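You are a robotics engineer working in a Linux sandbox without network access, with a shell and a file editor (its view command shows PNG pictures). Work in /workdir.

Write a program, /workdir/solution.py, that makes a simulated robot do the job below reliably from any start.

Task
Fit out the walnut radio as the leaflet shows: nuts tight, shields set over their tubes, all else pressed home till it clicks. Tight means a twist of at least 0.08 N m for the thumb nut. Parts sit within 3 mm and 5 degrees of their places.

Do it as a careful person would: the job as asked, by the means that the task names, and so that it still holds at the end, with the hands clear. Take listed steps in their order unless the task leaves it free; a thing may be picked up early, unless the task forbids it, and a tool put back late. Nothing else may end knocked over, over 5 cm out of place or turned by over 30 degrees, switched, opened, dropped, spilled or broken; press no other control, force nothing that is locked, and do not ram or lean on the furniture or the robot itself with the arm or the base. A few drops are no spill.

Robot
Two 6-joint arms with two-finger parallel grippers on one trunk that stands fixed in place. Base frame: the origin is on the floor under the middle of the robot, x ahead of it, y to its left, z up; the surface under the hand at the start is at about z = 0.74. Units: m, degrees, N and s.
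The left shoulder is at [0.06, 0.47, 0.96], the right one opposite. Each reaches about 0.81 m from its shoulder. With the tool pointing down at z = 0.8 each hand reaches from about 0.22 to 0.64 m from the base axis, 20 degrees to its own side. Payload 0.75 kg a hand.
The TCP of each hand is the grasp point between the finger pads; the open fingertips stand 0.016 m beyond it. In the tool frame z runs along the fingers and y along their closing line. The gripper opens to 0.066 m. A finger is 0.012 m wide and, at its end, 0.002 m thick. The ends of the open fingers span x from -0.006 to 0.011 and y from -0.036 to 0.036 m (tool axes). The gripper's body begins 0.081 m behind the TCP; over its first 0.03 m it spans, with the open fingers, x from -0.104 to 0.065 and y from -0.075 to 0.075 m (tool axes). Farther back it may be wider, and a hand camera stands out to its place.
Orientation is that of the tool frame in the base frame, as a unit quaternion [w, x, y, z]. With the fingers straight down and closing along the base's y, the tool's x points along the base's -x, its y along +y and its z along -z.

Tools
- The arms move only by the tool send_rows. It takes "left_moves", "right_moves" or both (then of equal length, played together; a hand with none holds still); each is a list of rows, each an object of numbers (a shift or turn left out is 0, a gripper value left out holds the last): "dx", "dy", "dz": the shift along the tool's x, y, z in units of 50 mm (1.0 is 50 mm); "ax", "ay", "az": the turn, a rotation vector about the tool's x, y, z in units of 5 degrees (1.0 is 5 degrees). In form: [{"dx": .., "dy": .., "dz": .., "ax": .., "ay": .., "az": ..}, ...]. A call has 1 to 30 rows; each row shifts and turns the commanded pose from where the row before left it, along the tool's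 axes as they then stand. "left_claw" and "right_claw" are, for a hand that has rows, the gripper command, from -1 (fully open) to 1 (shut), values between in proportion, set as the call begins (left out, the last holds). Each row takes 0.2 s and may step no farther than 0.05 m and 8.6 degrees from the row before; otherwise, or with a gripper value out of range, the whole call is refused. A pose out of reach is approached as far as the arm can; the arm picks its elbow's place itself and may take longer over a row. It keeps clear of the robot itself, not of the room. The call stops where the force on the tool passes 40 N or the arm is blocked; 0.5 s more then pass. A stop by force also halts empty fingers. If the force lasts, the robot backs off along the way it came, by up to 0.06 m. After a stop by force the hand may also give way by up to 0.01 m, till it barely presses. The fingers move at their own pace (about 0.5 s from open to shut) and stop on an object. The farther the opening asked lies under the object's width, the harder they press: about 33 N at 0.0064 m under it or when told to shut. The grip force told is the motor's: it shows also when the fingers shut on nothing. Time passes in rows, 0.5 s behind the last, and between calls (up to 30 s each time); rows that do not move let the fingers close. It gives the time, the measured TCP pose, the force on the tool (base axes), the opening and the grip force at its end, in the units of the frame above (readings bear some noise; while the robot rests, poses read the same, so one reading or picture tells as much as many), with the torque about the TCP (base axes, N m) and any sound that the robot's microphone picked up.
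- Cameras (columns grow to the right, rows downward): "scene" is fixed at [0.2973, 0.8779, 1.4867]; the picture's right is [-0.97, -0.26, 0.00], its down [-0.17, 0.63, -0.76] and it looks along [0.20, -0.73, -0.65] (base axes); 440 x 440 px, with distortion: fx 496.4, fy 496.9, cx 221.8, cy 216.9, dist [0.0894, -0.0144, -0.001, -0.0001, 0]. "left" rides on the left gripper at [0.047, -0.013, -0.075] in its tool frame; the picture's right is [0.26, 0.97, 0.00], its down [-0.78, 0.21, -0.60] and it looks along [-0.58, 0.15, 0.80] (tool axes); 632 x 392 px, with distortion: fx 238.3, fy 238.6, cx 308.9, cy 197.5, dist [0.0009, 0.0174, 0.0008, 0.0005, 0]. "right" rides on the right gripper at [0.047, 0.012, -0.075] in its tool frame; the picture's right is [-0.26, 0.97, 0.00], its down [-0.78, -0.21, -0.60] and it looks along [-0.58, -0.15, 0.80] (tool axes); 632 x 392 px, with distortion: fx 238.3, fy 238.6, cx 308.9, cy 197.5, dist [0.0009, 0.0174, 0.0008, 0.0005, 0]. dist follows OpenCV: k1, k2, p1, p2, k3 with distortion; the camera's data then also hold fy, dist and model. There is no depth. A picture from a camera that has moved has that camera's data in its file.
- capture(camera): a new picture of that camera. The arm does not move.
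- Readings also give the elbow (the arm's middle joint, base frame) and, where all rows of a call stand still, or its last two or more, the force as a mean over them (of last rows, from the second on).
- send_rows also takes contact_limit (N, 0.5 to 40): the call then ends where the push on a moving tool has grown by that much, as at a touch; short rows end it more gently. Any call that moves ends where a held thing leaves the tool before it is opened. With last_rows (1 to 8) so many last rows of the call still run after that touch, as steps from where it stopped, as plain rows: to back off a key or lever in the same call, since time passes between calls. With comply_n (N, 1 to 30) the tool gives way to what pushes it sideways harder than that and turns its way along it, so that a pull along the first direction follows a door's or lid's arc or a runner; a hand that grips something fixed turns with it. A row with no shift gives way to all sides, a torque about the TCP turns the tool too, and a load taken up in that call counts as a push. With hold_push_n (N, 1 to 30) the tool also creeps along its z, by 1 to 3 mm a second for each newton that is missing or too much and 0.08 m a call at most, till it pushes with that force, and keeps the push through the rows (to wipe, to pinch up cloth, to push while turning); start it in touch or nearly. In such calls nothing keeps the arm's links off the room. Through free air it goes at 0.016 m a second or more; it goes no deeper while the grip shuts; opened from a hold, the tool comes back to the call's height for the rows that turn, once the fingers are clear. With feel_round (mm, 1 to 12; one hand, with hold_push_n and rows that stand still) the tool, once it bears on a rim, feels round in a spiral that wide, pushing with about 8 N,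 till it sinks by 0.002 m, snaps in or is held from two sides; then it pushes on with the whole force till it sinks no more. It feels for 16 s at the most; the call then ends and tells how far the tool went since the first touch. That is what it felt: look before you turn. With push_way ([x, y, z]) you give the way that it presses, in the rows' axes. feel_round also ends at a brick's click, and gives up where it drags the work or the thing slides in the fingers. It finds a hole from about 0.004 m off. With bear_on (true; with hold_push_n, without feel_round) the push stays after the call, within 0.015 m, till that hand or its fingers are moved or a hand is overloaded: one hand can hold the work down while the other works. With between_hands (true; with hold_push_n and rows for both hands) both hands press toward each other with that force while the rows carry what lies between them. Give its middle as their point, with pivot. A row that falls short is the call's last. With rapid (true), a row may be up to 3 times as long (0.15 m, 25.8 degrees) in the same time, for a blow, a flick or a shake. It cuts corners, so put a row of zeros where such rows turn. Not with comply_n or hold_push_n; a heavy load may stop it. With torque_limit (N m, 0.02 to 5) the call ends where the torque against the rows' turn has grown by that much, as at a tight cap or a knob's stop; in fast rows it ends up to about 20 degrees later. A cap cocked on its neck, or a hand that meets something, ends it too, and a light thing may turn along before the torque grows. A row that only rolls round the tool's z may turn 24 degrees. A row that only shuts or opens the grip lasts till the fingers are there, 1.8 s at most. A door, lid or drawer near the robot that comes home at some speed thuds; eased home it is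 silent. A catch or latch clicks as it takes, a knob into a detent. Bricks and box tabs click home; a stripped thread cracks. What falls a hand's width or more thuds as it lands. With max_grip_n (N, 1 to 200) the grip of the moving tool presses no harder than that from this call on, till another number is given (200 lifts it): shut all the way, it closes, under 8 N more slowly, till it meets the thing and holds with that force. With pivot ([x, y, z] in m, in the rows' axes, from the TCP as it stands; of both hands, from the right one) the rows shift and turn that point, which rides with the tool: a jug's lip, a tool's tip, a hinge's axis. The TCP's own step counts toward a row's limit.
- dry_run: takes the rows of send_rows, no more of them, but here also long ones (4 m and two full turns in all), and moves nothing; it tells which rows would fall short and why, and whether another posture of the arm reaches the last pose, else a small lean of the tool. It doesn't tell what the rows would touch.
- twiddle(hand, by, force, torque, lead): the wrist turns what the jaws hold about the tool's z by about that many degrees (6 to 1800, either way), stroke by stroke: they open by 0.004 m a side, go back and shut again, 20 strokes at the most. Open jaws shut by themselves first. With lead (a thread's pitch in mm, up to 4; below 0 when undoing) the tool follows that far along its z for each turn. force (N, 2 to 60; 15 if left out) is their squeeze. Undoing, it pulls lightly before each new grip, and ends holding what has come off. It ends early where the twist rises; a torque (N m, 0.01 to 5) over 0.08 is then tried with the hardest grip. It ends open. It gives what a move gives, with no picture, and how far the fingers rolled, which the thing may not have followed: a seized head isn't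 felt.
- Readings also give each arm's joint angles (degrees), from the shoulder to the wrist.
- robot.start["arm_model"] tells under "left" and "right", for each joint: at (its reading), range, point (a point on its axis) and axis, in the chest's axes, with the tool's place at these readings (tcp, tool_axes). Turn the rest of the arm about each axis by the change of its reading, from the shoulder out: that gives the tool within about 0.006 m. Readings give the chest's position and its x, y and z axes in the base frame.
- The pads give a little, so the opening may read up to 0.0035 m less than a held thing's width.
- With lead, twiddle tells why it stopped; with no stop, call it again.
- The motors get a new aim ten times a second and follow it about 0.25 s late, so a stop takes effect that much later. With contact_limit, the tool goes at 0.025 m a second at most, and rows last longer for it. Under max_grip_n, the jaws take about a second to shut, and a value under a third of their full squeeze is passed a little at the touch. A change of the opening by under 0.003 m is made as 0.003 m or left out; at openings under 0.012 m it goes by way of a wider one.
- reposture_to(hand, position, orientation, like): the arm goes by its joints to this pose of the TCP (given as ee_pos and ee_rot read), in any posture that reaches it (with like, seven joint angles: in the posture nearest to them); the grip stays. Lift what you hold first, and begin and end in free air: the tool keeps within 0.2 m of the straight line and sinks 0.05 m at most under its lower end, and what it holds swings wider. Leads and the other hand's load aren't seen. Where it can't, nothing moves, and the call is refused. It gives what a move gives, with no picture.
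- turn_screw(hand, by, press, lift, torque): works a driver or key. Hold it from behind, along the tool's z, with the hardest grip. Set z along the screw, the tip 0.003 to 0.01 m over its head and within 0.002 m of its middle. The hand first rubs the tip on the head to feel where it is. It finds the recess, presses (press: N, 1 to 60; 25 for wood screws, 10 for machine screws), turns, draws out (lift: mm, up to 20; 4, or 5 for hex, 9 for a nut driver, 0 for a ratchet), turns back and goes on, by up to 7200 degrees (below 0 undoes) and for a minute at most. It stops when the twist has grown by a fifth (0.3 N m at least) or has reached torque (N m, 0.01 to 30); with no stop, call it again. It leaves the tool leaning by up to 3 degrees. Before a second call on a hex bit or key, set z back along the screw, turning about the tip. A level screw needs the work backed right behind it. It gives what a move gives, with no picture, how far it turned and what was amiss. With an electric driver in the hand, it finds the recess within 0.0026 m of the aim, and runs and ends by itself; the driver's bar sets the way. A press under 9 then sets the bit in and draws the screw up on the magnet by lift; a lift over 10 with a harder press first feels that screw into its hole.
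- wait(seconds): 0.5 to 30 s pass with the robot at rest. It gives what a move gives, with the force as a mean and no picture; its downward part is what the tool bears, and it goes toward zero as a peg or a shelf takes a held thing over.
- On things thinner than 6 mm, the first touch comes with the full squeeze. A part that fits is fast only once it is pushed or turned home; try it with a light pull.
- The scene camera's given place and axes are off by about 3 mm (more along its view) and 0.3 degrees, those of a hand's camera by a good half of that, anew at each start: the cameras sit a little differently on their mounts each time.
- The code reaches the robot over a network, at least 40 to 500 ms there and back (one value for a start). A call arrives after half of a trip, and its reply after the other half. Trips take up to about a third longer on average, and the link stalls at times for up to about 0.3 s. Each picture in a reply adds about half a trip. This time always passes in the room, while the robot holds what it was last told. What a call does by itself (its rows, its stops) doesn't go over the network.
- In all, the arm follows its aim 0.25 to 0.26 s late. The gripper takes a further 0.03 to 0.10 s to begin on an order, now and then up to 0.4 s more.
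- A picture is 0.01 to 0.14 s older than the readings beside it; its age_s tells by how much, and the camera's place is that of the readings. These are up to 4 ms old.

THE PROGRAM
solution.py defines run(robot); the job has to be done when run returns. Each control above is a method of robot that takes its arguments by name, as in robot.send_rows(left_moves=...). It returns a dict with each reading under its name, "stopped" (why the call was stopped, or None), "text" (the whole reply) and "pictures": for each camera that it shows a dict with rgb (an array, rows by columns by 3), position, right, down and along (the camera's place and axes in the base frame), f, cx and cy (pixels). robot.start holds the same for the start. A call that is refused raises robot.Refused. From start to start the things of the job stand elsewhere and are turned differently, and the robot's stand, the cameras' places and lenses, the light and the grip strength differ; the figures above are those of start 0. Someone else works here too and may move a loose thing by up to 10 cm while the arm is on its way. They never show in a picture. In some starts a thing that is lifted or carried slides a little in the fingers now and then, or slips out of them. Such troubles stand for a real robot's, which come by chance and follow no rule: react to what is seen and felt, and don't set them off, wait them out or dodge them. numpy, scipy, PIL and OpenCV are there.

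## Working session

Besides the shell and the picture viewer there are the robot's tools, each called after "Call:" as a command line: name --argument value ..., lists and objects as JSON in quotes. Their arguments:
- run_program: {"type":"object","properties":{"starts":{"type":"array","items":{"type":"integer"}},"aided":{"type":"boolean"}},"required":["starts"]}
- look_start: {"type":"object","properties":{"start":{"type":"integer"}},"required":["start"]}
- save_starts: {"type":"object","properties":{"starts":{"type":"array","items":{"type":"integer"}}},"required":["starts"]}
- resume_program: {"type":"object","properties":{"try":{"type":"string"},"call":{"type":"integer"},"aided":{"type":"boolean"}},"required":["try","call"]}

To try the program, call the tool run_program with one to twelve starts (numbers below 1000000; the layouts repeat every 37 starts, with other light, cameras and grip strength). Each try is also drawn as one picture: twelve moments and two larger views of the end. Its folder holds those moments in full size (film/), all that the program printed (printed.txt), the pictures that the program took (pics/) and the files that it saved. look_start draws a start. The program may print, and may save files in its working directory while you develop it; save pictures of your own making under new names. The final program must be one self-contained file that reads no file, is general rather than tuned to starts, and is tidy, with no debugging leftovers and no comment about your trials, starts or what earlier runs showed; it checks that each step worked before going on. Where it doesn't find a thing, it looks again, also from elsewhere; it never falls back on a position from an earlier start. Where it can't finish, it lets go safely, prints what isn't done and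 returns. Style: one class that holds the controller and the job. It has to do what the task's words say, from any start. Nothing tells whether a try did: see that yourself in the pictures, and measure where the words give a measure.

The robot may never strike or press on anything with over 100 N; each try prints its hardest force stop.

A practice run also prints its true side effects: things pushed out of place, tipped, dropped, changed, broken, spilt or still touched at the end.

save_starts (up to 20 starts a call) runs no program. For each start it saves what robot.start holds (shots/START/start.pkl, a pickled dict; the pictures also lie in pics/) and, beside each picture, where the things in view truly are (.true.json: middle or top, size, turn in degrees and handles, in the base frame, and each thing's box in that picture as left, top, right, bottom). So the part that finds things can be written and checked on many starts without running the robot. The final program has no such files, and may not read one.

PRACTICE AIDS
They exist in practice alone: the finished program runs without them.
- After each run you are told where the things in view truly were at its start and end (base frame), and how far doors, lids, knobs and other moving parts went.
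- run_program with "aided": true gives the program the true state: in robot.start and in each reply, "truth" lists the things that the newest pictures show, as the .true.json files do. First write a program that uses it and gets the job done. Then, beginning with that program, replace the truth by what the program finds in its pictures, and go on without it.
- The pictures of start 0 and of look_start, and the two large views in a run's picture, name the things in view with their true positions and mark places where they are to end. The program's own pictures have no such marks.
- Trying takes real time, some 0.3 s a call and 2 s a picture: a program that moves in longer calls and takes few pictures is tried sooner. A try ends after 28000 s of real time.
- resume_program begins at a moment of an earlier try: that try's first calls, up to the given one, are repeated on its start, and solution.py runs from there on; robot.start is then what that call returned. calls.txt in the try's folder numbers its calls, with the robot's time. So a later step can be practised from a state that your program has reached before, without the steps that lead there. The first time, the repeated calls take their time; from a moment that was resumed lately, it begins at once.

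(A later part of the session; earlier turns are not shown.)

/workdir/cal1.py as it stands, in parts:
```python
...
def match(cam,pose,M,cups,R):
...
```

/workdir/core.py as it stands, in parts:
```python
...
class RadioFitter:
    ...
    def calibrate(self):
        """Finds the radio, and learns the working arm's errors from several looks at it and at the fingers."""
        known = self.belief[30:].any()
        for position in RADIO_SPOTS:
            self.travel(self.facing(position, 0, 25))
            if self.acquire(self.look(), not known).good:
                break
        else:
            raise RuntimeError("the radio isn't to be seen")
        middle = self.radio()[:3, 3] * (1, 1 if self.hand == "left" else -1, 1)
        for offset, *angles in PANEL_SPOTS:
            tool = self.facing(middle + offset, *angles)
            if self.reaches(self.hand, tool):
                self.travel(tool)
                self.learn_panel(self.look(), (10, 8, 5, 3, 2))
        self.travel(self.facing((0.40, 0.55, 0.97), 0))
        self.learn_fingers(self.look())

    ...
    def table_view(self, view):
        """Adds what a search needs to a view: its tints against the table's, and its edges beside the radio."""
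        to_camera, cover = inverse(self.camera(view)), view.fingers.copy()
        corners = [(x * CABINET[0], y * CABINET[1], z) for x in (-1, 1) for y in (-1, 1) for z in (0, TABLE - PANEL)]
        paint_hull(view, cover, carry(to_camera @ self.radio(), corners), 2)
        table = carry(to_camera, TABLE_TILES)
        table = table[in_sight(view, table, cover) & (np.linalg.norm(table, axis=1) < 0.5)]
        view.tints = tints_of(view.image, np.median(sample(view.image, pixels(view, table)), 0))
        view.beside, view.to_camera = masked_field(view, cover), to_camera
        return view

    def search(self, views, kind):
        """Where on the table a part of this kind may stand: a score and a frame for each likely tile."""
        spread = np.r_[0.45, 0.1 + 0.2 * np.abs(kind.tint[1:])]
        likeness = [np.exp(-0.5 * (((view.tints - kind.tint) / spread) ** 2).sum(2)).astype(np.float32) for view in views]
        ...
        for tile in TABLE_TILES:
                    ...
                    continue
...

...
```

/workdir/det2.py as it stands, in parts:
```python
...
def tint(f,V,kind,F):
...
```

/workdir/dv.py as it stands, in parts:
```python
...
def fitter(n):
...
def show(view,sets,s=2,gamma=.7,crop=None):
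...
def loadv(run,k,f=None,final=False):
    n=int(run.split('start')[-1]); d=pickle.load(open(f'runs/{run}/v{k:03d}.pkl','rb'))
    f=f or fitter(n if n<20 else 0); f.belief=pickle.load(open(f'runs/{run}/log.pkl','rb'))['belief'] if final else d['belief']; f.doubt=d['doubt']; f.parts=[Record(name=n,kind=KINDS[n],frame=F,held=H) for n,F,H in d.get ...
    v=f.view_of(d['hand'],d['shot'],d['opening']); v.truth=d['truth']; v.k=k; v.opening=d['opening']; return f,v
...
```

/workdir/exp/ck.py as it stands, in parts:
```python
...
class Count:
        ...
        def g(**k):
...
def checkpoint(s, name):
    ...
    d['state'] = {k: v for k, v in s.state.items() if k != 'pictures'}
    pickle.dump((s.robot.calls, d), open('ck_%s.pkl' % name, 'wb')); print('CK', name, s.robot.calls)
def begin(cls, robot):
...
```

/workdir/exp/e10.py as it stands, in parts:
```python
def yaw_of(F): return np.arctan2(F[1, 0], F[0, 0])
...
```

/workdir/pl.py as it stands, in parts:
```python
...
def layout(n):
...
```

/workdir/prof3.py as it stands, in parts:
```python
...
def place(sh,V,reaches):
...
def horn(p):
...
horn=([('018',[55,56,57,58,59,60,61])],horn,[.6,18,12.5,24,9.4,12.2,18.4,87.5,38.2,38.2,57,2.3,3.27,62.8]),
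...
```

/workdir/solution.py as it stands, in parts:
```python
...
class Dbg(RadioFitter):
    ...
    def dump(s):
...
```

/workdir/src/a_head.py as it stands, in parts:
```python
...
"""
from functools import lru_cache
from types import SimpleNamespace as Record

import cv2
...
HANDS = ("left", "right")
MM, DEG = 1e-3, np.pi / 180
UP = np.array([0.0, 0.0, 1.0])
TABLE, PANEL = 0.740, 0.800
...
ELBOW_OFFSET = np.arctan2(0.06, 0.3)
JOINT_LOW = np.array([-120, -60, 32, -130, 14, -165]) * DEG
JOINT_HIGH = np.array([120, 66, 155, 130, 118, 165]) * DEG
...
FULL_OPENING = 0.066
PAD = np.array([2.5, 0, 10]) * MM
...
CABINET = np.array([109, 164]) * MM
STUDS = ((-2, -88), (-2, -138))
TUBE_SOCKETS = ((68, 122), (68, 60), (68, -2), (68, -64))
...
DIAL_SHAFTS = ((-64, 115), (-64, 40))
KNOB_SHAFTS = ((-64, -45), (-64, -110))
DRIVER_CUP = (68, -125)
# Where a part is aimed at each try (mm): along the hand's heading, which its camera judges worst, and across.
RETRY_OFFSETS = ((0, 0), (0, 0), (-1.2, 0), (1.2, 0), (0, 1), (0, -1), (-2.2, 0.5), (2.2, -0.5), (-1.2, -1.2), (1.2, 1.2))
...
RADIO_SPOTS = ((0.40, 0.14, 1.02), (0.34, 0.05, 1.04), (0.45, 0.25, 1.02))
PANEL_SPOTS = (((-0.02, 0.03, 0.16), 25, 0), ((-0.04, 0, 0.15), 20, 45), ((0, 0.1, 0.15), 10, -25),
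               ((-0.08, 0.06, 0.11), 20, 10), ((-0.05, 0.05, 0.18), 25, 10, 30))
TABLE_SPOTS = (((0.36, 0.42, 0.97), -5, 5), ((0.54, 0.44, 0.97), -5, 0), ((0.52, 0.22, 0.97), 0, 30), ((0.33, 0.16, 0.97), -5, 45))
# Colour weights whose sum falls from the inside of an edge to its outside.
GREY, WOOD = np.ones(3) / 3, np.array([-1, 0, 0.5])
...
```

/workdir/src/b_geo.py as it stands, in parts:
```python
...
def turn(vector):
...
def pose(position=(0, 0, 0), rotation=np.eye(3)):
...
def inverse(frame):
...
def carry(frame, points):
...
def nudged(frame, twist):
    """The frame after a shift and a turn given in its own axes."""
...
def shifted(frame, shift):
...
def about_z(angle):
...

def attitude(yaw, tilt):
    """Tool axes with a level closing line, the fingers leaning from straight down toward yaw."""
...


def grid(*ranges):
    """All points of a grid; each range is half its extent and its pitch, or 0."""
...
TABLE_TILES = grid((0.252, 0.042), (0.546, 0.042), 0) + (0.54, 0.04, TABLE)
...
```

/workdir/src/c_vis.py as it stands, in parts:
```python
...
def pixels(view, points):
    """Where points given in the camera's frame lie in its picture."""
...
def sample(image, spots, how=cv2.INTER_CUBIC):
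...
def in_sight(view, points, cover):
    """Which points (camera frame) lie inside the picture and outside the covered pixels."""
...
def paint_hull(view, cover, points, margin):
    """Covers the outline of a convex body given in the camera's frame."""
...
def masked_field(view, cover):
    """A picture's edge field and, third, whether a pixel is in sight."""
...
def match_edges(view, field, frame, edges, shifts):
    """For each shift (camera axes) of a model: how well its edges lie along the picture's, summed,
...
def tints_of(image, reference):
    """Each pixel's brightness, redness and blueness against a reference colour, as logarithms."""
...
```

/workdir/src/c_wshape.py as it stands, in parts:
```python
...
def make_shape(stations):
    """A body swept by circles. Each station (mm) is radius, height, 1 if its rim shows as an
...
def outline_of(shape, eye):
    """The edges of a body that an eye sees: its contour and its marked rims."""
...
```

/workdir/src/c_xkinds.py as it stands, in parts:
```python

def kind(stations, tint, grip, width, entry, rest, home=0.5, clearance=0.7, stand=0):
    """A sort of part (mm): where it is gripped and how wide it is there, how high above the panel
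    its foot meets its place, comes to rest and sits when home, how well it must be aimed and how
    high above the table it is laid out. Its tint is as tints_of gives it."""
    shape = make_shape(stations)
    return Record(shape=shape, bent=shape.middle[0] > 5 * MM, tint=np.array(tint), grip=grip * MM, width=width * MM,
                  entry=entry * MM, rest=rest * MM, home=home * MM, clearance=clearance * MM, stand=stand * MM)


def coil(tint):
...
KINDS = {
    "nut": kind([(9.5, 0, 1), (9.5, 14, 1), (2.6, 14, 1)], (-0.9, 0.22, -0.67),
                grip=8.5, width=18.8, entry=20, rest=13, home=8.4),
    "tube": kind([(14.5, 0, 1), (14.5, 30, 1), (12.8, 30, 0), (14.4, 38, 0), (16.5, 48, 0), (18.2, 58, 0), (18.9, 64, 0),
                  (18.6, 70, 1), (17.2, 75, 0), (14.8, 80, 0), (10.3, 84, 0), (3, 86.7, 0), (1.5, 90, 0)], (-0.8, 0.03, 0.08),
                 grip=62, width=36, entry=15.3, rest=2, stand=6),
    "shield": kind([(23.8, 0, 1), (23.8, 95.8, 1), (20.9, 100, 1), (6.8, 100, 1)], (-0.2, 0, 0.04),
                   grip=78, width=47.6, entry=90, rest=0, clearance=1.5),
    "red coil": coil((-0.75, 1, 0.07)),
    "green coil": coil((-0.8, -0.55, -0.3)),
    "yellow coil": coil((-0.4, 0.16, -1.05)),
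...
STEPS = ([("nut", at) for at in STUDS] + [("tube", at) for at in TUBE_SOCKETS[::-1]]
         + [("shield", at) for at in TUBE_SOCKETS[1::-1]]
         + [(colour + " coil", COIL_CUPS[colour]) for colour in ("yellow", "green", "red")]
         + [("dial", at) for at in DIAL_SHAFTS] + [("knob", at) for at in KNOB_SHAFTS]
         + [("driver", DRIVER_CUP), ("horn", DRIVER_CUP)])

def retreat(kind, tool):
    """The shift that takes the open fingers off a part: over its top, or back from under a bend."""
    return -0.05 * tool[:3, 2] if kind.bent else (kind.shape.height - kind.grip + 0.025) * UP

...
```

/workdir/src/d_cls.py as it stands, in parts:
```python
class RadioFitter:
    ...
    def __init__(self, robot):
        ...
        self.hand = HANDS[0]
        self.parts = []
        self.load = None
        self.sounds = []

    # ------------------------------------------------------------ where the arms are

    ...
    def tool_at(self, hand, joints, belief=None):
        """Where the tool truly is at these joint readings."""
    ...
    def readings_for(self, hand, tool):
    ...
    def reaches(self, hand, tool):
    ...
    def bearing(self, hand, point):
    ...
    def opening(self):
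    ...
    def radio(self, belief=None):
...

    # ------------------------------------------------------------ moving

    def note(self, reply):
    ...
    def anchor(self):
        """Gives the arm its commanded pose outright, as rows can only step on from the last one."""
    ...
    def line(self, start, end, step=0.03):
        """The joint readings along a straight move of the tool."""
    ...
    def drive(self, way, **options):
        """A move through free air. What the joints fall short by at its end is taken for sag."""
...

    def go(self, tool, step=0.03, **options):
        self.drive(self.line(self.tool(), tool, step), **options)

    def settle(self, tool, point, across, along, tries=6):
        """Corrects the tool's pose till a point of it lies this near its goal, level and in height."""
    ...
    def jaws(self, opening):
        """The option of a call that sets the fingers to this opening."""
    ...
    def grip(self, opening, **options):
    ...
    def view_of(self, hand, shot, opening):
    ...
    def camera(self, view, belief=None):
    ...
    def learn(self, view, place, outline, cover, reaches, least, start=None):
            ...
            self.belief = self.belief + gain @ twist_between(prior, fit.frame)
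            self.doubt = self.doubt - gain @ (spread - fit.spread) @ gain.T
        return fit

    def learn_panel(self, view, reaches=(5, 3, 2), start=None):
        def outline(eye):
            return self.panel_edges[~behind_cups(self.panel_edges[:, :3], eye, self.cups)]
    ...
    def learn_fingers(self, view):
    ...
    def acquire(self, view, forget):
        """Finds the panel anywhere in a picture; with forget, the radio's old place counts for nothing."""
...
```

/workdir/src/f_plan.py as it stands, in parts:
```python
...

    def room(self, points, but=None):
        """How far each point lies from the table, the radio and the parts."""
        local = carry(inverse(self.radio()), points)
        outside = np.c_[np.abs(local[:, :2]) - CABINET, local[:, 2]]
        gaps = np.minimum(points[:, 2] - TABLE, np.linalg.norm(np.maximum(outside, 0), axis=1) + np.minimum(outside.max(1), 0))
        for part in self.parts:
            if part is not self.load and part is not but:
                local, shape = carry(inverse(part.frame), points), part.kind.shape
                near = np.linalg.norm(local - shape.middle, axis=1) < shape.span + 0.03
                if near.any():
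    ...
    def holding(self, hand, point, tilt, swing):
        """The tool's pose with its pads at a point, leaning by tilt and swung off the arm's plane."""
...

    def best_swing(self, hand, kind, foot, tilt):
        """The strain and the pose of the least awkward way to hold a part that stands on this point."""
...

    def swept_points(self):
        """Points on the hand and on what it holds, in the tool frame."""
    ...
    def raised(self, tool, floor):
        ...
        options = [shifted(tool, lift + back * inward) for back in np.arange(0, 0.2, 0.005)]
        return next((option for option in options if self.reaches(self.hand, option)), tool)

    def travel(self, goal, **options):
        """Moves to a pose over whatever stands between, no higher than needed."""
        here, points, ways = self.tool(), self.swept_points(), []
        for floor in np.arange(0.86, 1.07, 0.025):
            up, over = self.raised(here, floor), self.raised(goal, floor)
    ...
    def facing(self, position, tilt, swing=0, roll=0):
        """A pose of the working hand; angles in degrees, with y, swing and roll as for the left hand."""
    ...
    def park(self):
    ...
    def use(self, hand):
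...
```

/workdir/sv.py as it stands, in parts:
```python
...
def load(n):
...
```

View /workdir/v/a.png

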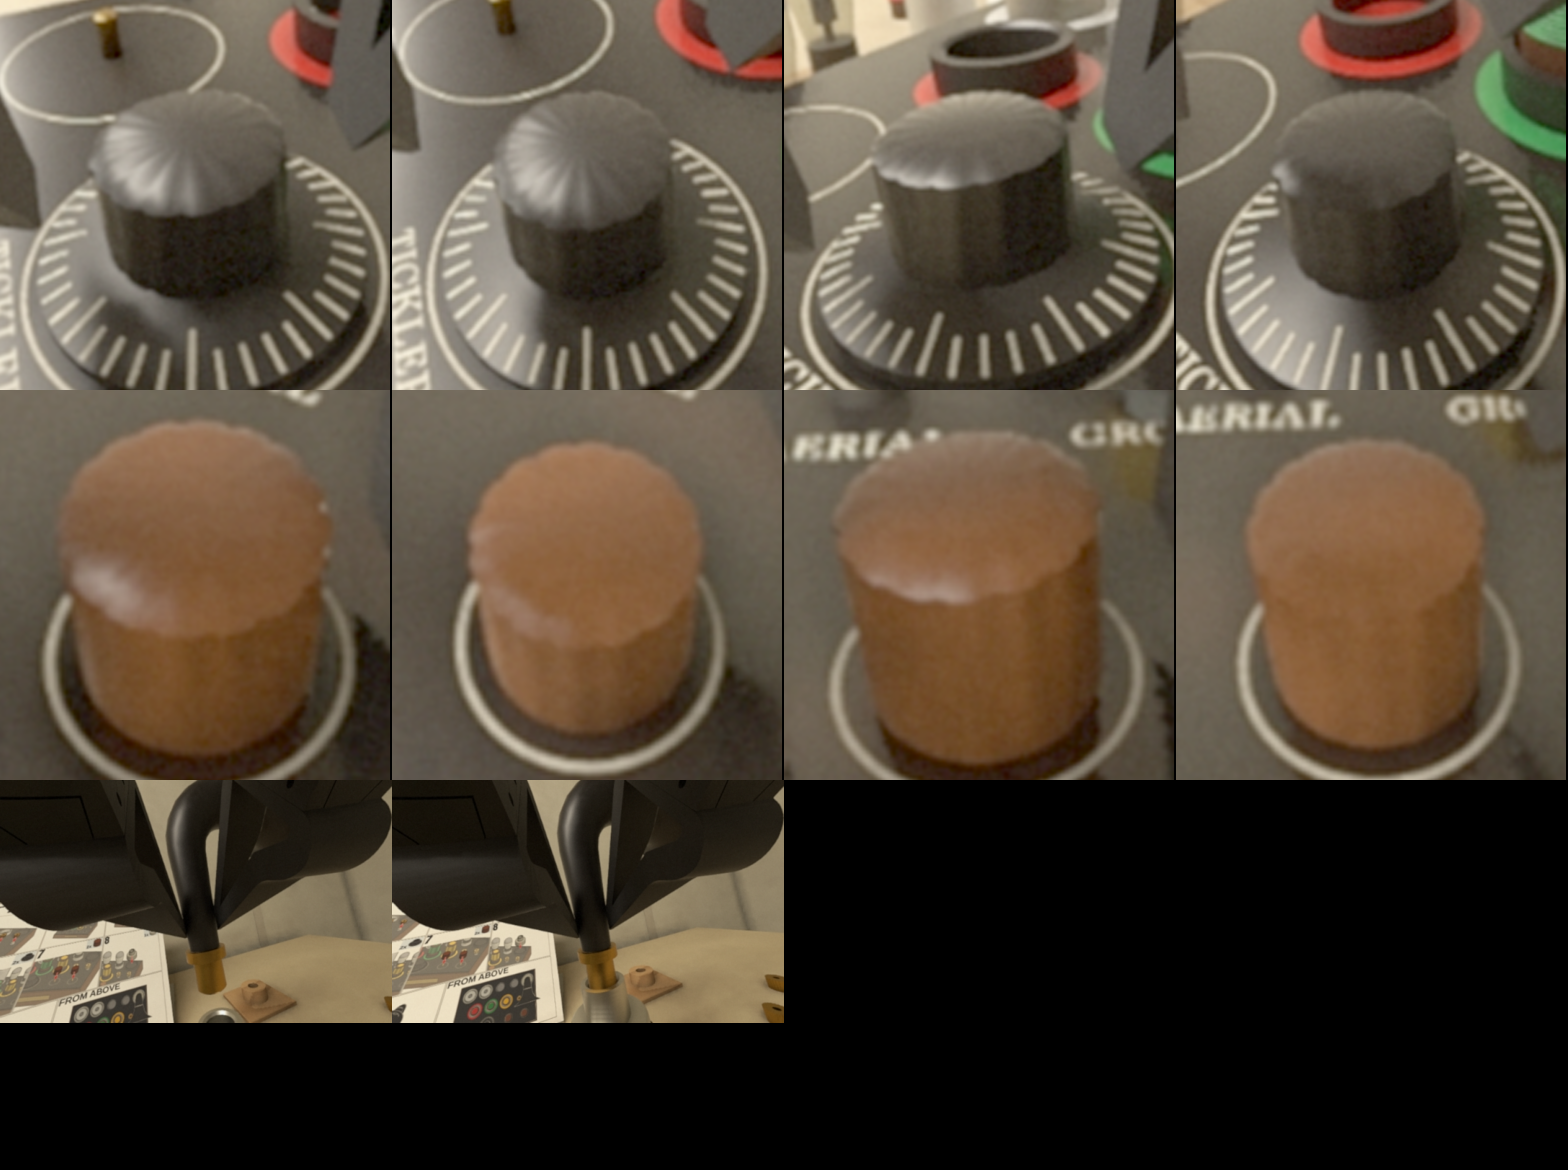

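```bash
cd /workdir; ls runs/026_start0 | grep -v '^v0'; cat runs/026_start0/calls.txt | head -5; python3 - <<'E'
p='src/a_head.py'; t=open(p).read()
t=t.replace("[-120, -60, 32, -130, 14, -165]","[-120, -60, 22, -130, 14, -165]")
i=t.index("TABLE_SPOTS ="); j=t.index("# Colour weights")
t=t[:i]+'''TABLE_SPOTS = (((0.40, 0.54, 0.98), -10, -30), ((0.36, 0.42, 0.98), -10, 0), ((0.40, 0.30, 1.04), -10, 0),
               ((0.52, 0.30, 1.04), 0, -30), ((0.44, 0.24, 1.04), -10, 0), ((0.36, 0.18, 1.04), -10, 60))
'''+t[j:]
t=t.replace("# Where a part is aimed","""# A nut's turns from the top of its thread; the grip (N) that slips on it before it is too tight.
NUT_TURNS, NUT_GRIP = 6, 22
# Where a part is aimed""")
open(p,'w').write(t)

p='src/c_xkinds.py'; t=open(p).read()
t=t.replace('''def kind(stations, tint, grip, width, entry, rest, home=0.5, clearance=0.7, stand=0):
    """A sort of part (mm): where it is gripped and how wide it is there, how high above the panel
    its foot meets its place, comes to rest and sits when home, how well it must be aimed and how
    high above the table it is laid out. Its tint is as tints_of gives it."""
    shape = make_shape(stations)
    return Record(shape=shape, bent=shape.middle[0] > 5 * MM, tint=np.array(tint), grip=grip * MM, width=width * MM,
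                  entry=entry * MM, rest=rest * MM, home=home * MM, clearance=clearance * MM, stand=stand * MM)''','''def kind(stations, tint, grip, width, entry, rest, home=0.5, above=0, stand=0):
    """A sort of part, with its tint as tints_of gives it. In mm: where it is gripped and how wide it
    is there; how high above the panel its foot meets its place, comes to rest and sits when home;
    how high it must start from to pass over something; how high above the table it is laid out."""
    shape = make_shape(stations)
    return Record(shape=shape, bent=shape.middle[0] > 5 * MM, tint=np.array(tint), grip=grip * MM, width=width * MM,
                  entry=entry * MM, rest=rest * MM, home=home * MM, above=max(above, entry) * MM, stand=stand * MM)''')
t=t.replace("grip=78, width=47.6, entry=90, rest=0, clearance=1.5)","grip=78, width=47.6, entry=15.3, rest=0, above=90)")
t=t.replace("coil((-0.8, -0.55, -0.3))","coil((-0.8, -0.78, -0.42))")
t=t.replace('''def retreat(kind, tool):
    """The shift that takes the open fingers off a part: over its top, or back from under a bend."""
    return -0.05 * tool[:3, 2] if''','''def retreat(kind, tool):
    """The shift that takes the open fingers off a part: over its top, or back from under a bend."""
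    return -0.05 * tool[:3, 2] if''')
open(p,'w').write(t)

p='src/d_cls.py'; t=open(p).read()
t=t.replace('''        self.parts = []
        self.load = None
        self.sounds = []''','''        self.parts = []
        self.boards = []
        self.load = None
        self.sounds = []
        self.done = 0''')
t=t.replace('''    # ------------------------------------------------------------ moving
''','''    def place(self, at, height):
        """The point at this height over a place on the panel, which is given in mm."""
        return carry(self.radio(), (at[0] * MM, at[1] * MM, height))

    # ------------------------------------------------------------ moving
''')
t=t.replace('''    def go(self, tool, step=0.03, **options):
''','''    def go(self, tool, step=0.03, **options):
        if not self.reaches(self.hand, tool):
            raise RuntimeError("it is out of reach")
''')
t=t.replace('''            self.doubt = self.doubt - gain @ (spread - fit.spread) @ gain.T
''','''            self.doubt = self.doubt - gain @ (spread - fit.spread) @ gain.T
            for part in self.parts:
                if part.seat is not None:
                    part.frame = self.radio() @ part.seat
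''')
open(p,'w').write(t)
E
cat > src/e_find.py <<'E'

    # ------------------------------------------------------------ getting to know the bench

    def find_radio(self, forget):
        for position in RADIO_SPOTS:
            self.travel(self.facing(position, 0, 25))
            if self.acquire(self.look(), forget).good:
                return
        raise RuntimeError("the radio isn't to be seen")

    def calibrate(self):
        """Learns the working arm's errors from several looks at the panel and one at the fingers."""
        self.find_radio(forget=self.hand == HANDS[0])
        middle = self.radio()[:3, 3] * (1, 1 if self.hand == "left" else -1, 1)
        for offset, *angles in PANEL_SPOTS:
            tool = self.facing(middle + offset, *angles)
            if self.reaches(self.hand, tool):
                self.travel(tool)
                self.learn_panel(self.look(), (10, 8, 5, 3, 2))
        self.travel(self.facing((0.40, 0.55, 0.97), 0))
        self.learn_fingers(self.look())

    def table_view(self, view):
        """Adds what a search needs to a view: its tints against the table's, and its edges beside the radio."""
        to_camera, cover = inverse(self.camera(view)), self.cover(view)
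        corners = [(x * CABINET[0], y * CABINET[1], z) for x in (-1, 1) for y in (-1, 1) for z in (0, TABLE - PANEL)]
        paint_hull(view, cover, carry(to_camera @ self.radio(), corners), 2)
        table = carry(to_camera, TABLE_TILES)
        table = table[in_sight(view, table, cover) & (np.linalg.norm(table, axis=1) < 0.55)]
        view.tints = tints_of(view.image, np.median(sample(view.image, pixels(view, table)), 0))
        view.beside, view.to_camera = masked_field(view, cover), to_camera
        return view

    def search(self, views, kind):
        """Where on the table a part of this kind may stand: a score and a frame for each likely tile."""
        spread = np.r_[0.45, 0.1 + 0.2 * np.abs(kind.tint[1:])]
        for view in views:
            likeness = np.exp(-0.5 * (((view.tints - kind.tint) / spread) ** 2).sum(2))
            view.likeness = np.dstack([likeness * view.beside[..., 2], view.beside[..., 2]]).astype(np.float32)
        shifts, found = grid((0.021, 0.003), (0.021, 0.003), 0), []
        for tile in TABLE_TILES:
            near = [view for view in views if np.linalg.norm(carry(view.to_camera, tile)) < 0.55]
            for yaw in np.arange(0, 360, 30 if kind.bent else 360) * DEG:
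                frame = pose(tile + kind.stand * UP, about_z(yaw))
                if near and tint_scores(near, kind.shape, frame, shifts[::8]).max() > 0.2:
                    scores = np.sqrt(tint_scores(near, kind.shape, frame, shifts)) * edge_scores(near, kind.shape, frame, shifts)
                    found.append((scores.max(), shifted(frame, shifts[scores.argmax()])))
        return found

    def survey(self):
        """Finds the parts that are still loose, looking from more places as long as some don't show."""
        fitted, views = [part for part in self.parts if part.seat is not None], []
        wanted = [name for name, _ in STEPS]
        for part in fitted:
            wanted.remove(part.name)
        for shift in ((0, 0, 0), (-0.04, -0.07, 0), (-0.09, 0.05, 0)):
            for hand in sorted(HANDS, key=lambda hand: hand != self.hand):
                self.use(hand)
                for position, *angles in TABLE_SPOTS:
                    tool = self.facing(np.add(position, shift), *angles)
                    if self.reaches(hand, tool):
                        self.travel(tool, **self.jaws(FULL_OPENING))
                        views.append(self.look())
            self.parts, missing = list(fitted), list(wanted)
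            views = [self.table_view(view) for view in views]
            found = [(*match, name) for name in set(wanted) for match in self.search(views, KINDS[name])]
            for score, frame, name in sorted(found, key=lambda match: -match[0]):
                kind = KINDS[name]
                if score > 0.19 and name in missing and self.room(carry(frame, kind.shape.rims[:, :3])).max() > 0 \
                        and self.room(carry(frame, kind.shape.inside) + 0.005 * UP).min() > 0:
                    self.parts.append(Record(name=name, kind=kind, frame=frame, seat=None))
                    missing.remove(name)
            if not missing:
                break
        self.boards += [part.frame[:3, 3] for part in self.parts if part.kind.stand and part.seat is None]
E
python3 - <<'E'
p='/workdir/src/e_find.py'; t=open(p).read()
t=t.replace('''                kind = KINDS[name]
                if score > 0.19 and name in missing and self.room(carry(frame, kind.shape.rims[:, :3])).max() > 0 \\
                        and self.room(carry(frame, kind.shape.inside) + 0.005 * UP).min() > 0:
                    self.parts.append(Record(name=name, kind=kind, frame=frame, seat=None))
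''','''                if score > 0.19 and name in missing and self.room(carry(frame, KINDS[name].shape.inside)).min() > 0:
                    self.parts.append(Record(name=name, kind=KINDS[name], frame=frame, seat=None))
''')
open(p,'w').write(t)
p='/workdir/src/c_wshape.py'; t=open(p).read()
t=t.rstrip('\n')+'''


def tint_scores(views, shape, frame, shifts):
    """For each shift of a body: how much of it has the colour that is looked for, in all these views."""
    points = (carry(frame, shape.inside) + shifts[:, None]).astype(np.float32)
    like, seen = sum(sample(view.likeness, pixels(view, carry(view.to_camera, points)), cv2.INTER_LINEAR)
                     for view in views).mean(1).T
    return like / (seen + 0.3)


def edge_scores(views, shape, frame, shifts):
    """For a square of shifts of a body: how well its edges show in all these views, each one step off at most."""
    total, weight, side = 0, 0.5, round(len(shifts) ** 0.5)
    for view in views:
        edges = outline_of(shape, inverse(view.to_camera @ frame)[:3, 3])
        edges = edges[::max(1, len(edges) // 60)]
        fitting, seen = match_edges(view, view.beside, view.to_camera @ frame, edges, shifts @ view.to_camera[:3, :3].T)
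        total += cv2.dilate(fitting.reshape(side, side), np.ones((3, 3))).ravel() / len(edges)
        weight += seen / len(edges)
    return total / weight
'''
open(p,'w').write(t)

p='/workdir/src/f_plan.py'; t=open(p).read()
i=t.index("    def best_swing("); j=t.index("    def swept_points")
t=t[:i]+'''    def best_hold(self, hand, kind, foot, tilt, rise=0.0):
        """The least awkward way to hold a part that stands on this point, this much above its usual grip."""
        holds = []
        for swing in np.arange(-90, 91, 15) * DEG:
            tool = self.holding(hand, foot + (kind.grip + rise) * UP, tilt, swing)
            strain = self.strain(hand, tool, kind.width + 0.014, (retreat(kind, tool), (kind.above - kind.home + 0.02) * UP))
            holds.append(Record(cost=strain + (swing / (50 * DEG)) ** 2 + (tilt / (35 * DEG)) ** 2 + rise / MM,
                                hand=hand, tilt=tilt, swing=swing, rise=rise, axes=tool[:3, :3]))
        return min(holds, key=lambda hold: hold.cost)

    def plan_carry(self, parts, goal, rises=(0.0,)):
        """Picks the part and the hold that bring one of these parts to a point best."""
        kind, plans = parts[0].kind, [Record(cost=np.inf)]
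        for hand, tilt, rise in product(HANDS, np.arange(0, 61, 4) * DEG, rises):
            put = self.best_hold(hand, kind, goal, tilt, rise)
            for part in parts if put.cost < min(plan.cost for plan in plans) else ():
                hold = self.best_hold(hand, kind, part.frame[:3, 3], tilt, rise)
                plans.append(Record(cost=put.cost + hold.cost, part=part, hold=hold, goal=goal))
        return min(plans, key=lambda plan: plan.cost)

    def free_spots(self, kind):
        """Points on the table where a part can be stood, those that both hands reach best first."""
        spots = grid((0.05, 0.025), (0.36, 0.04), 0) + (0.375, 0.01, TABLE)
        spots = spots[self.room(spots + 0.1 * UP, floor=False) > 0.03]
        spots = spots[self.room(spots + 0.01 * UP, floor=False) > kind.shape.radius + 0.012]
        spots = [spot for spot in spots if all(np.linalg.norm(spot - board) > 0.075 for board in self.boards)]
        return sorted(spots, key=lambda spot: max(np.linalg.norm(spot - shoulder) for shoulder in self.shoulder.values()))

    def plan_relay(self, parts, goal):
        """The best first leg of a way to a point by a stop on the table; its cost is that of both legs."""
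        kind, plans = parts[0].kind, [Record(cost=np.inf)]
        for spot in self.free_spots(kind)[:5]:
            plan = self.plan_carry(parts, spot, (0.0, min(kind.shape.height - kind.grip - 4 * MM, 7 * MM)))
            plan.cost += self.plan_carry([Record(kind=kind, frame=pose(spot))], goal).cost
            plans.append(plan)
        return min(plans, key=lambda plan: plan.cost)

    def plan_screwing(self, point):
        """The hand, the tilt and the swing to either side that turn a nut best."""
        plans = []
        for hand, tilt in product(HANDS, np.arange(10, 56, 5) * DEG):
            strain = 0
            for swing in np.arange(0, 71, 5) * DEG:
                strain = max(strain, *(self.strain(hand, self.holding(hand, point, tilt, side * swing), 0.03) for side in (1, -1)))
                plans.append((strain + (tilt / (25 * DEG)) ** 2 + 10 / (swing + 1e-3), hand, tilt, swing))
        return min(plans)[1:]

    def plan_stroke(self, horn, angle):
        """The tilt and the swings of the stroke that turns the horn farthest by this angle."""
        point, strokes = carry(horn.frame, horn.kind.grip * UP), [(0, 0, 0, 0)]
        swings = np.sign(angle) * np.arange(-85, 86, 5) * DEG
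        for tilt in np.arange(30, 71, 5) * DEG:
            tools = [self.holding(self.hand, point, tilt, swing) for swing in swings]
            entering = [self.strain(self.hand, tool, horn.kind.width + 0.016, [retreat(horn.kind, tool)]) for tool in tools]
            for first in np.flatnonzero(np.array(entering) < 9):
                steps = min(int(np.ceil(abs(angle) / (5 * DEG))), len(swings) - 1 - first)
                free = [self.reaches(self.hand, tool) for tool in tools[first + 1:first + 1 + steps]] + [False]
                turned = min(abs(angle), free.index(False) * 5 * DEG)
                worth = turned / DEG + 20 * (turned == abs(angle)) - 2 * entering[first]
                strokes.append((worth, tilt, swings[first], swings[first] + np.sign(angle) * turned))
        return max(strokes)[1:]

'''+t[j:]
t=t.replace('''    def room(self, points, but=None):
        """How far each point lies from the table, the radio and the parts."""''','''    def room(self, points, floor=True):
        """How far each point lies from the radio and the parts and, with floor, from the table."""''')
t=t.replace('''        gaps = np.minimum(points[:, 2] - TABLE, np.linalg.norm(np.maximum(outside, 0), axis=1) + np.minimum(outside.max(1), 0))
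''','''        gaps = np.linalg.norm(np.maximum(outside, 0), axis=1) + np.minimum(outside.max(1), 0)
        if floor:
            gaps = np.minimum(gaps, points[:, 2] - TABLE)
''')
t=t.replace("if part is not self.load and part is not but:","if part is not self.load:")
t=t.replace("< shape.span + 0.03","< shape.span + 0.05")
t=t.replace('''        return next((option for option in options if self.reaches(self.hand, option)), tool)''','''        return next((option for option in options if self.reaches(self.hand, option)
                     and self.readings_for(self.hand, option)[2] > 30 * DEG), tool)''')
t=t.replace('''        here, points, ways = self.tool(), self.swept_points(), []
''','''        if not self.reaches(self.hand, goal):
            raise RuntimeError("it is out of reach")
        here, points, ways = self.tool(), self.swept_points(), []
''')
open(p,'w').write(t)
p='/workdir/src/a_head.py'; t=open(p).read()
t=t.replace("from functools import lru_cache\n","from functools import lru_cache\nfrom itertools import product\n")
open(p,'w').write(t)
E
cat > src/g_job.py <<'E'

    # ------------------------------------------------------------ picking up and putting down

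    def measure_standing(self, part, reach):
        """Looks for a part that stands within reach of where it is thought to be."""
        fit = self.sight(self.look(), part, [part.frame], grid((reach, MM), (reach, MM), (2 * MM, 2 * MM)),
                         [3 * MM, 3 * MM, 2 * MM, 0.3 * DEG, 0.3 * DEG, 8 * DEG if part.kind.bent else 1e-4])
        if fit.share < 0.4:
            raise RuntimeError("it isn't where it was seen")
        part.frame = fit.frame

    def measure_load(self, view, doubt=0.3, slide=6, swing=9, margin=0.15):
        """Measures how the load sits in the fingers, within this doubt (mm and degrees) of how it sat.
        If that fits the picture better by margin, it is taken to have slid or swung between them."""
        part, tool, pads = self.load, self.tool_at(view.hand, view.joints), pose(PAD)
        frame, spread = tool @ part.held, np.array([MM, MM, MM, DEG, DEG, DEG if part.kind.bent else 1e-4])
        guesses = [tool @ nudged(pads, (0, 0, 0, 0, angle, 0)) @ inverse(pads) @ part.held
                   for angle in grid((swing * DEG, 3 * DEG))[:, 0]]
        firm = self.sight(view, part, [frame], grid(0, 0, 0), doubt * spread)
        loose = self.sight(view, part, guesses, grid((slide * MM, MM), 0, (slide * MM, MM)) @ tool[:3, :3].T, 2 * spread)
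        fit = loose if loose.share > firm.share + margin else firm
        if fit.share > 0.35:
            part.held = inverse(tool) @ fit.frame
        return fit

    def grasp(self, part, tilt, swing, rise=0.0):
        """Grips a standing part, looking at it twice on the way in. The tool leans more if the reach needs it."""
        kind = part.kind

        def near(share):
            point = carry(part.frame, (kind.grip + rise) * UP)
            tools = [self.holding(self.hand, point, tilt + more, swing) for more in np.arange(0, 12) * DEG]
            tool = next((tool for tool in tools if self.reaches(self.hand, tool)), tools[0])
            return shifted(tool, share * retreat(kind, tool))

        self.travel(near(1), **self.jaws(kind.width + 0.016))
        self.measure_standing(part, 0.016)
        self.go(near(0.55), 0.01)
        self.measure_standing(part, 0.005)
        self.go(near(0.1), 0.006)
        self.settle(near(0), PAD, 1.3 * MM, 1.5 * MM)
        self.grip(0, max_grip_n=200)
        if abs(self.opening() - kind.width) > 4.5 * MM:
            raise RuntimeError("the fingers didn't close on it")
        held = inverse(self.tool()) @ part.frame
        part.held, self.load = shifted(held, (0, -carry(held, kind.grip * UP)[1], 0)), part

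    def take(self, part, hold):
        self.use(hold.hand)
        self.grasp(part, hold.tilt, hold.swing, hold.rise)
        self.drive(self.line(self.tool(), shifted(self.tool(), 0.04 * UP), 0.008))
        self.measure_load(self.look(), 1.5)

    def load_hold(self, foot):
        """The best way to stand the load on a point, as it now sits in the fingers."""
        x, _, z = self.load.held[:3, 2]
        return self.best_hold(self.hand, self.load.kind, foot, np.arctan2(-x, -z))

    def upright(self, axes, foot):
        """The tool's pose near these axes that holds the load upright with its foot at a point."""
        held = self.load.held
        axes = turn(np.cross(axes @ held[:3, 2], UP)) @ axes
        return pose(foot - axes @ held[:3, 3], axes)

    def let_go(self):
        """Takes the strain off the load, opens the fingers and lifts them clear."""
        part = self.load
        self.follow([self.joints[self.hand]])
        frame, self.load = self.tool() @ part.held, None
        part.frame = pose(frame[:3, 3], about_z(yaw_of(frame)))
        self.grip(part.kind.width + 0.014)
        self.drive(self.line(self.tool(), shifted(self.tool(), retreat(part.kind, self.tool())), 0.008))

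    def set_down(self, spots):
        """Stands the load on the handiest of these points."""
        hold, spot = min(((self.load_hold(spot), spot) for spot in spots), key=lambda option: option[0].cost)
        self.travel(self.upright(hold.axes, spot + 0.03 * UP))
        self.measure_load(self.look(), swing=24)
        self.go(self.upright(hold.axes, spot + 5 * MM * UP), 0.006)
        self.follow(self.line(self.tool(), self.upright(hold.axes, spot - 3 * MM * UP), 2 * MM), push=0.5)
        part = self.load
        self.let_go()
        part.frame[2, 3] = spot[2]

    # ------------------------------------------------------------ putting a part in its place

    def load_height(self):
        return carry(self.tool(), self.load.held[:3, 3])[2] - PANEL

    def lower(self, axes, at, offset):
        """Lowers the load into its place, with a wiggle if it catches; tells whether it went in.
        Held up, the soft arm pushes outward, so the aim draws back as it passes below the rim."""
        rim = self.place(at, self.load.kind.entry)
        frame = about_z(self.bearing(self.hand, rim)) * MM

        def over(depth, angle=0.0, wiggle=0.0):
            out, aside = 1.3 * wiggle * np.cos(angle) - 0.3 * max(depth - 0.5, 0), 2.5 * wiggle * np.sin(angle)
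            return self.upright(axes, rim + frame @ (offset[0] + out, offset[1] + aside, -depth))

        self.settle(over(-2.5), self.load.held[:3, 3], 0.7 * MM, 2 * MM)
        for way in ([over(depth) for depth in (-1, 0.5, 2, 3.5, 5)],
                    [over(6.5, angle, 1) for angle in np.linspace(np.pi, 5 * np.pi, 13)] + [over(6.5)]):
            self.follow([self.readings_for(self.hand, tool) for tool in way], push=0.1)
            if self.load_height() < self.load.kind.entry - 3.5 * MM:
                return True
        return False

    def set_in(self, at, tries):
        """Steers the load over its place and lowers it in. If it lands on the rim, it is lifted and tried again."""
        kind = self.load.kind
        axes = self.load_hold(self.place(at, kind.home)).axes

        def over(height):
            return self.upright(axes, self.place(at, height))

        self.travel(over(kind.above + 0.03))
        for height in sorted({kind.above + 0.014, kind.above + 0.006, kind.entry + 0.006}, reverse=True):
            view = self.look()
            self.measure_load(view)
            self.learn_panel(view, (8, 5, 3, 2))
            self.go(over(height), 0.006)
        for attempt, offset in enumerate(tries):
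            view = self.look()
            self.measure_load(view, **(dict(swing=24, margin=0.05) if attempt else {}))
            self.learn_panel(view)
            if self.lower(axes, at, offset):
                self.follow(self.line(self.tool(), over(kind.rest), 3 * MM), push=0.3)
                self.load.seat = pose((at[0] * MM, at[1] * MM, kind.rest))
                return
            self.drive(self.line(self.tool(), over(kind.entry + 5 * MM), 4 * MM))
        self.drive(self.line(self.tool(), over(kind.above + 0.02), 0.008))
        raise RuntimeError("it won't go into its place")

    def bring(self, name, at, tries):
        """Fetches a part and sets it in its place, by way of the table if one hold won't do for both."""
        parts = [part for part in self.parts if part.name == name and part.seat is None]
        if not parts:
            raise RuntimeError("it isn't to be seen")
        goal = self.place(at, parts[0].kind.home)
        plan = self.plan_carry(parts, goal)
        if plan.cost > 12 and not parts[0].kind.bent:
            relay = self.plan_relay(parts, goal)
            if relay.cost + 3 < plan.cost:
                self.take(relay.part, relay.hold)
                self.set_down([relay.goal])
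                plan = self.plan_carry([relay.part], goal)
        if plan.cost > 150:
            raise RuntimeError("no hand can bring it to its place")
        self.take(plan.part, plan.hold)
        self.set_in(at, tries)
        return plan.part

    # ------------------------------------------------------------ making it fast

    def heard(self, sound, since):
        return any(sound in each for each in self.sounds[since:])

    def press(self):
        """Presses the load down, harder each time, till it clicks."""
        since, goal = len(self.sounds), self.readings_for(self.hand, shifted(self.tool(), -1.5 * MM * UP))
        for push in (8, 14, 20, 26, 32):
            self.follow([goal], push=push)
            if self.heard("snap", since):
                return True
        return False

    def arc(self, point, tilt, first, last):
        """The joint readings that swing the pads about the upright through a point."""
        swings = np.linspace(first, last, int(abs(last - first) / (7 * DEG)) + 2)[1:]
        return [self.readings_for(self.hand, self.holding(self.hand, point, tilt, swing)) for swing in swings]

    def screw(self, nut, at):
        """Turns a nut down stroke by stroke, till the twist has risen and the fingers slip on it."""
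        height = nut.kind.home + 9 * MM
        hand, tilt, swing = self.plan_screwing(self.place(at, height))
        self.use(hand)
        self.travel(self.holding(hand, self.place(at, height + 0.03), tilt, 0), **self.jaws(0.03))
        self.learn_panel(self.look(), (8, 5, 3, 2))
        point, last, twists = self.place(at, height), 0, []
        self.go(self.holding(hand, point, tilt, 0), 0.006)
        for stroke in range(1, int((NUT_TURNS + 3) * np.pi / swing)):
            self.drive(self.arc(point, tilt, last, swing), pause=3, **self.jaws(0.03))
            self.follow(self.arc(point, tilt, swing, -swing), push=2, pause=5, max_grip_n=NUT_GRIP, **self.jaws(0))
            last = -swing
            twists.append(self.state[hand + "_wrist_torque"][2])
            if self.tight(twists, stroke * swing / np.pi):
                break
        self.grip(0.03)
        self.drive(self.arc(point, tilt, last, 0) + self.line(*(self.holding(hand, point + up * UP, tilt, 0) for up in (0, 0.03)), 0.008))

    def tight(self, twists, turns):
        return turns > NUT_TURNS + 2

    def turn_horn(self, horn):
        """Turns the horn in its socket till its bell faces the front, the long way round: that keeps the
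        bell off the hand. Ends holding it."""
        for _ in range(6):
            self.measure_standing(horn, 0.004)
            angle = (np.pi + yaw_of(self.radio()) - yaw_of(horn.frame) + 1) % (2 * np.pi) - 1
            tilt, first, last = self.plan_stroke(horn, angle)
            self.grasp(horn, tilt, first)
            self.follow(self.arc(carry(self.tool(), PAD), tilt, first, last), push=1.5)
            if abs(last - first - angle) < 1e-3:
                return
            self.let_go()
        raise RuntimeError("it won't turn")

    def fasten(self, part, at):
        if part.name in ("nut", "shield", "horn"):
            self.let_go()
        if part.name == "nut":
            self.screw(part, at)
        if part.name == "horn":
            self.turn_horn(part)
        if self.load:
            clicked = self.press()
            self.let_go()
            if not clicked:
                raise RuntimeError("it didn't click")
        part.seat = pose((at[0] * MM, at[1] * MM, part.kind.home), about_z(yaw_of(part.frame) - yaw_of(self.radio())))
        part.frame = self.radio() @ part.seat

    # ------------------------------------------------------------ the job

    def recover(self):
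        """Frees the hand after a step that went wrong, and looks at the table afresh."""
        if self.load and abs(self.opening() - self.load.kind.width) > 5 * MM:
            self.load = None
        if self.load and self.load.seat is None:
            self.set_down(self.free_spots(self.load.kind))
        elif self.load:
            self.let_go()
        self.survey()

    def fit(self, name, at):
        for attempt in range(4):
            try:
                self.fasten(self.bring(name, at, np.roll(RETRY_OFFSETS, -3 * attempt, 0)[:4]), at)
                return
            except RuntimeError as trouble:
                self.trouble(trouble)
                self.recover()
        raise RuntimeError("it didn't work")

    def prepare(self):
        for self.hand in HANDS[::-1]:
            self.anchor()
        for self.hand in HANDS[::-1]:
            self.go(self.facing((0.33, 0.45, 1.05), 10))
        for hand in HANDS:
            self.use(hand)
            self.calibrate()
        self.survey()
E
python3 - <<'E'
p='/workdir/src/b_geo.py'; t=open(p).read()
t=t.replace('''def attitude(''','''def yaw_of(frame):
    return np.arctan2(frame[1, 0], frame[0, 0])


def attitude(''')
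open(p,'w').write(t)
E
cp exp/dbg.py exp/dbg_old.py
cat > exp/dbg.py <<'E'

np.set_printoptions(precision=1, suppress=True, linewidth=200)
class Dbg(RadioFitter):
    def __init__(s, robot):
        s.n = 0; s.latest = []; s.at = (0, 0); s.brief = []; s.logf = None
        super().__init__(robot)
    def p(s, *a):
        with open('log.txt', 'a') as f: print('%4d' % s.robot.calls, *a, file=f)
    def b(s, *a): s.brief.append(' '.join(map(str, a))); s.p('##', *a)
    def look(s):
        r = s.robot.capture(camera=s.hand); shot = r['pictures'][s.hand]; t = r.get('truth') or []
        if isinstance(t, dict): t = t.get('things', sum([v if isinstance(v, list) else v.get('things', []) for v in t.values()], []))
        s.latest = t
        view = s.view_of(s.hand, shot, s.opening()); s.n += 1; view.n = s.n
        ps = [(p.name, p.frame, getattr(p, 'held', None) if p is s.load else None) for p in s.parts]
        shot = dict(shot); shot['jpg'] = cv2.imencode('.jpg', shot.pop('rgb'), [cv2.IMWRITE_JPEG_QUALITY, 97, cv2.IMWRITE_JPEG_SAMPLING_FACTOR, cv2.IMWRITE_JPEG_SAMPLING_FACTOR_444])[1]
        pickle.dump(dict(hand=s.hand, shot=shot, opening=s.opening(), belief=s.belief, doubt=s.doubt, truth=s.latest, ps=ps), open('v%03d.pkl' % s.n, 'wb'))
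        return view
    def ft(s): h = s.hand; return 'F%s T%.2f w%.1f g%.0f' % (np.round(s.state[h + '_ft_force']).astype(int), s.state[h + '_wrist_torque'][2], s.opening() * 1e3, s.state[h + '_finger_force'])
    def note(s, r):
        super().note(r)
        extra = [l for l in r['text'].split('\n') if not l.startswith(('t:', 'left_', 'right_', 'chest', 'stops so far')) and 'joints allow' not in l]
        if extra:
            s.p('>>', ' | '.join(extra)[:200])
            if r.get('stopped') or r.get('heard', 'snap') != 'snap': s.b('>>', s.robot.calls, str(r.get('stopped') or r.get('heard'))[:60])
    def sight(s, view, part, guesses, shifts, *a):
        r = super().sight(view, part, guesses, shifts, *a); frame = guesses[len(guesses) // 2]
        t = 'sc%.2f sh%.2f n%d d%s lean%s%s' % (r.score, r.share, r.count, (r.frame - frame)[:3, 3] * 1e3, np.degrees(r.frame[:2, 2]), ' yaw %.1f' % np.degrees(yaw_of(r.frame) - yaw_of(s.radio())) if part.kind.bent else '')
        if part is s.load and len(shifts) == 1: s.firm = t
        else: s.p(' v%d' % view.n, part.name, 'HELD %s |' % s.firm if part is s.load else '', t)
        return r
    def learn_panel(s, view, *a):
        T = inverse(s.radio()) @ s.tool_at(view.hand, view.joints); r = super().learn_panel(view, *a)
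        s.p(' panel v%d' % view.n, r.good, '%.2f n%d' % (r.share, r.count), 'tool shift', (inverse(s.radio()) @ s.tool_at(view.hand, view.joints) - T)[:3, 3] * 1e3); return r
    def settle(s, tool, point, *a, **k):
        n = s.robot.calls; super().settle(tool, point, *a, **k); s.p(' settled in', s.robot.calls - n, (carry(s.tool(), point) - carry(tool, point)) * 1e3)
    def off(s):
        P = inverse(s.radio()) @ s.tool() @ s.load.held
        return np.r_[P[:3, 3] * 1e3 - (*s.at, 0), np.degrees(P[:2, 2])]
    def follow(s, way, push=0., **k):
        r = super().follow(way, push, **k)
        if push and s.load: s.p(' pushed', push, s.off(), s.ft())
        elif push: s.p(' pads', (carry(inverse(s.radio()) @ s.tool(), PAD) * 1e3 - (*s.at, 0)), s.ft())
        return r
    def lower(s, axes, at, offset):
        r = super().lower(axes, at, offset); s.p('LOWER', s.load.name, offset, r)
        if not r: s.b('miss', s.load.name)
        return r
    def take(s, part, hold):
        s.p('TAKE', part.name, hold.hand, part.frame[:3, 3] * 1e3, 'cost %.1f tilt %.0f swing %.0f rise %.0f' % (hold.cost, hold.tilt / DEG, hold.swing / DEG, hold.rise * 1e3)); super().take(part, hold)
    def set_down(s, spots):
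        s.b('set down', s.load.name); super().set_down(spots)
    def plan_screwing(s, *a):
        r = super().plan_screwing(*a); s.p('SCREW', r[0], r[1] / DEG, r[2] / DEG); return r
    def plan_stroke(s, horn, angle):
        r = super().plan_stroke(horn, angle); s.p('STROKE', angle / DEG, np.array(r) / DEG); return r
    def search(s, views, kind):
        r = super().search(views, kind); got = []
        for sc, F in sorted(r, key=lambda c: -c[0]):
            if len(got) < 6 and sc > .12 and all(np.linalg.norm(F[:2, 3] - g[1:]) > .03 for g in got): got.append(np.r_[sc, F[:2, 3]])
        s.p(' search', [k for k in KINDS if KINDS[k] is kind][0], ' '.join('%.2f(%.3f,%.3f)' % tuple(g) for g in got)); return r
    def survey(s):
        n = s.n; t = time.process_time(); super().survey(); s.b('survey', 'v%d-%d' % (n + 1, s.n), len(s.parts), '%.0fs' % (time.process_time() - t))
    def trouble(s, t): s.b('TROUBLE', s.robot.calls, STEPS[s.done][0], t)
    def result(s, name, at):
        s.look(); R = [x for x in s.latest if 'walnut' in x['name']]
        if not R: return
        F = inverse(pose((*R[0]['centre'][:2], PANEL), about_z((R[0]['yaw'] + 90) * DEG)))
        for x in s.latest:
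            q = carry(F, (*x['centre'][:2], x['foot_top_z'][0])) * 1e3 - (*at, 0)
            if x['name'].endswith(name) and (np.hypot(*q[:2]) < 15 or name == 'horn'): s.p('TRUE', name, q, x['yaw'] - R[0]['yaw'])
    def job(s, upto=99, cks=True):
        try:
            if not s.parts: s.prepare(); checkpoint(s, '00')
            for name, at in STEPS[s.done:upto]:
                s.at = at; s.p('STEP', s.done, name, at, 't=%.0f' % s.state['t']); s.fit(name, at); s.done += 1; s.result(name, at); checkpoint(s, '%02d' % s.done)
            s.park()
        except RuntimeError as e: s.b('GAVE UP', e)
        finally:
            print('done', s.done, ';'.join(s.brief)[-1200:]); pickle.dump(dict(belief=s.belief), open('log.pkl', 'wb'))
E
sed -i "s/; print('CK', name, s.robot.calls)//" exp/ck.py
cat > exp/f1.py <<'E'
def run(robot):
    begin(Dbg, robot).job()
E
python3 - <<'E'
p='/workdir/dv.py'; t=open(p).read()
t=t.replace("    f=f or fitter(","    if 'jpg' in d['shot']: d['shot']['rgb']=cv2.imdecode(d['shot']['jpg'],1)\n    f=f or fitter(").replace("held=H)","held=H,seat=None)")
open(p,'w').write(t)
E
./mk.sh f1; python3 - <<'E'
import sys; sys.path.insert(0,'/workdir')
from pl import *
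for n in (7,12,14):
    f=layout(n); f.boards=[p.frame[:3,3] for p in f.parts if p.name=='tube']
    for name,at in (('knob',KNOB_SHAFTS[1]),('dial',DIAL_SHAFTS[0]),('tube',TUBE_SOCKETS[2])):
        parts=[p for p in f.parts if p.name==name]; parts=[max(parts,key=lambda p:p.frame[0,3])]; goal=f.place(at,0); t=time.time()
        a=f.plan_carry(parts,goal); t1=time.time(); b=f.plan_relay(parts,goal)
        print(n,name,'%.1f %.1f'%(a.cost,b.cost),b.goal,b.hold.hand,b.hold.tilt/DEG,b.hold.swing/DEG,b.hold.rise,'%.1fs %.1fs'%(t1-t,time.time()-t1))
    for at in STUDS: r=f.plan_screwing(f.place(at,.0175)); print(r[0],r[1]/DEG,r[2]/DEG)
E
```

```text
calls.txt
film
film.png
log.pkl
pics
printed.txt
solution.py
1 0.9 s reposture_to
2 1.8 s reposture_to
3 5.1 s send_rows
4 9.2 s send_rows
5 14.0 s send_rows
7 knob 86.4 65.0 [0.325 0.05  0.74 ] right 36.0 14.999999999999998 0.006999999999999999 2.0s 36.4s
7 dial 6.0 0.2 [ 0.325 -0.03   0.74 ] right 4.0 0.0 0.0 2.2s 34.0s
7 tube 4.9 4.6 [ 0.325 -0.07   0.74 ] left 16.0 14.999999999999998 0.0 2.0s 32.6s
right 20.0 70.0
right 10.0 70.0
12 knob 0.7 0.7 [0.325 0.01  0.74 ] right 0.0 0.0 0.0 1.3s 27.8s
12 dial 14.6 0.0 [0.325 0.01  0.74 ] right 0.0 0.0 0.0 1.1s 22.1s
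12 tube 6.3 7.1 [ 0.35 -0.03  0.74] left 16.0 -14.999999999999998 0.0 0.7s 24.3s
right 40.0 50.0
right 35.0 55.0
14 knob 0.4 0.4 [0.325 0.01  0.74 ] right 4.0 0.0 0.0 2.0s 25.8s
14 dial 5.3 0.4 [0.325 0.01  0.74 ] right 0.0 0.0 0.0 1.5s 23.6s
14 tube inf 7.9 [0.375 0.01  0.74 ] left 16.0 0.0 0.0 0.1s 25.5s
right 25.0 70.0
right 10.0 70.0
```

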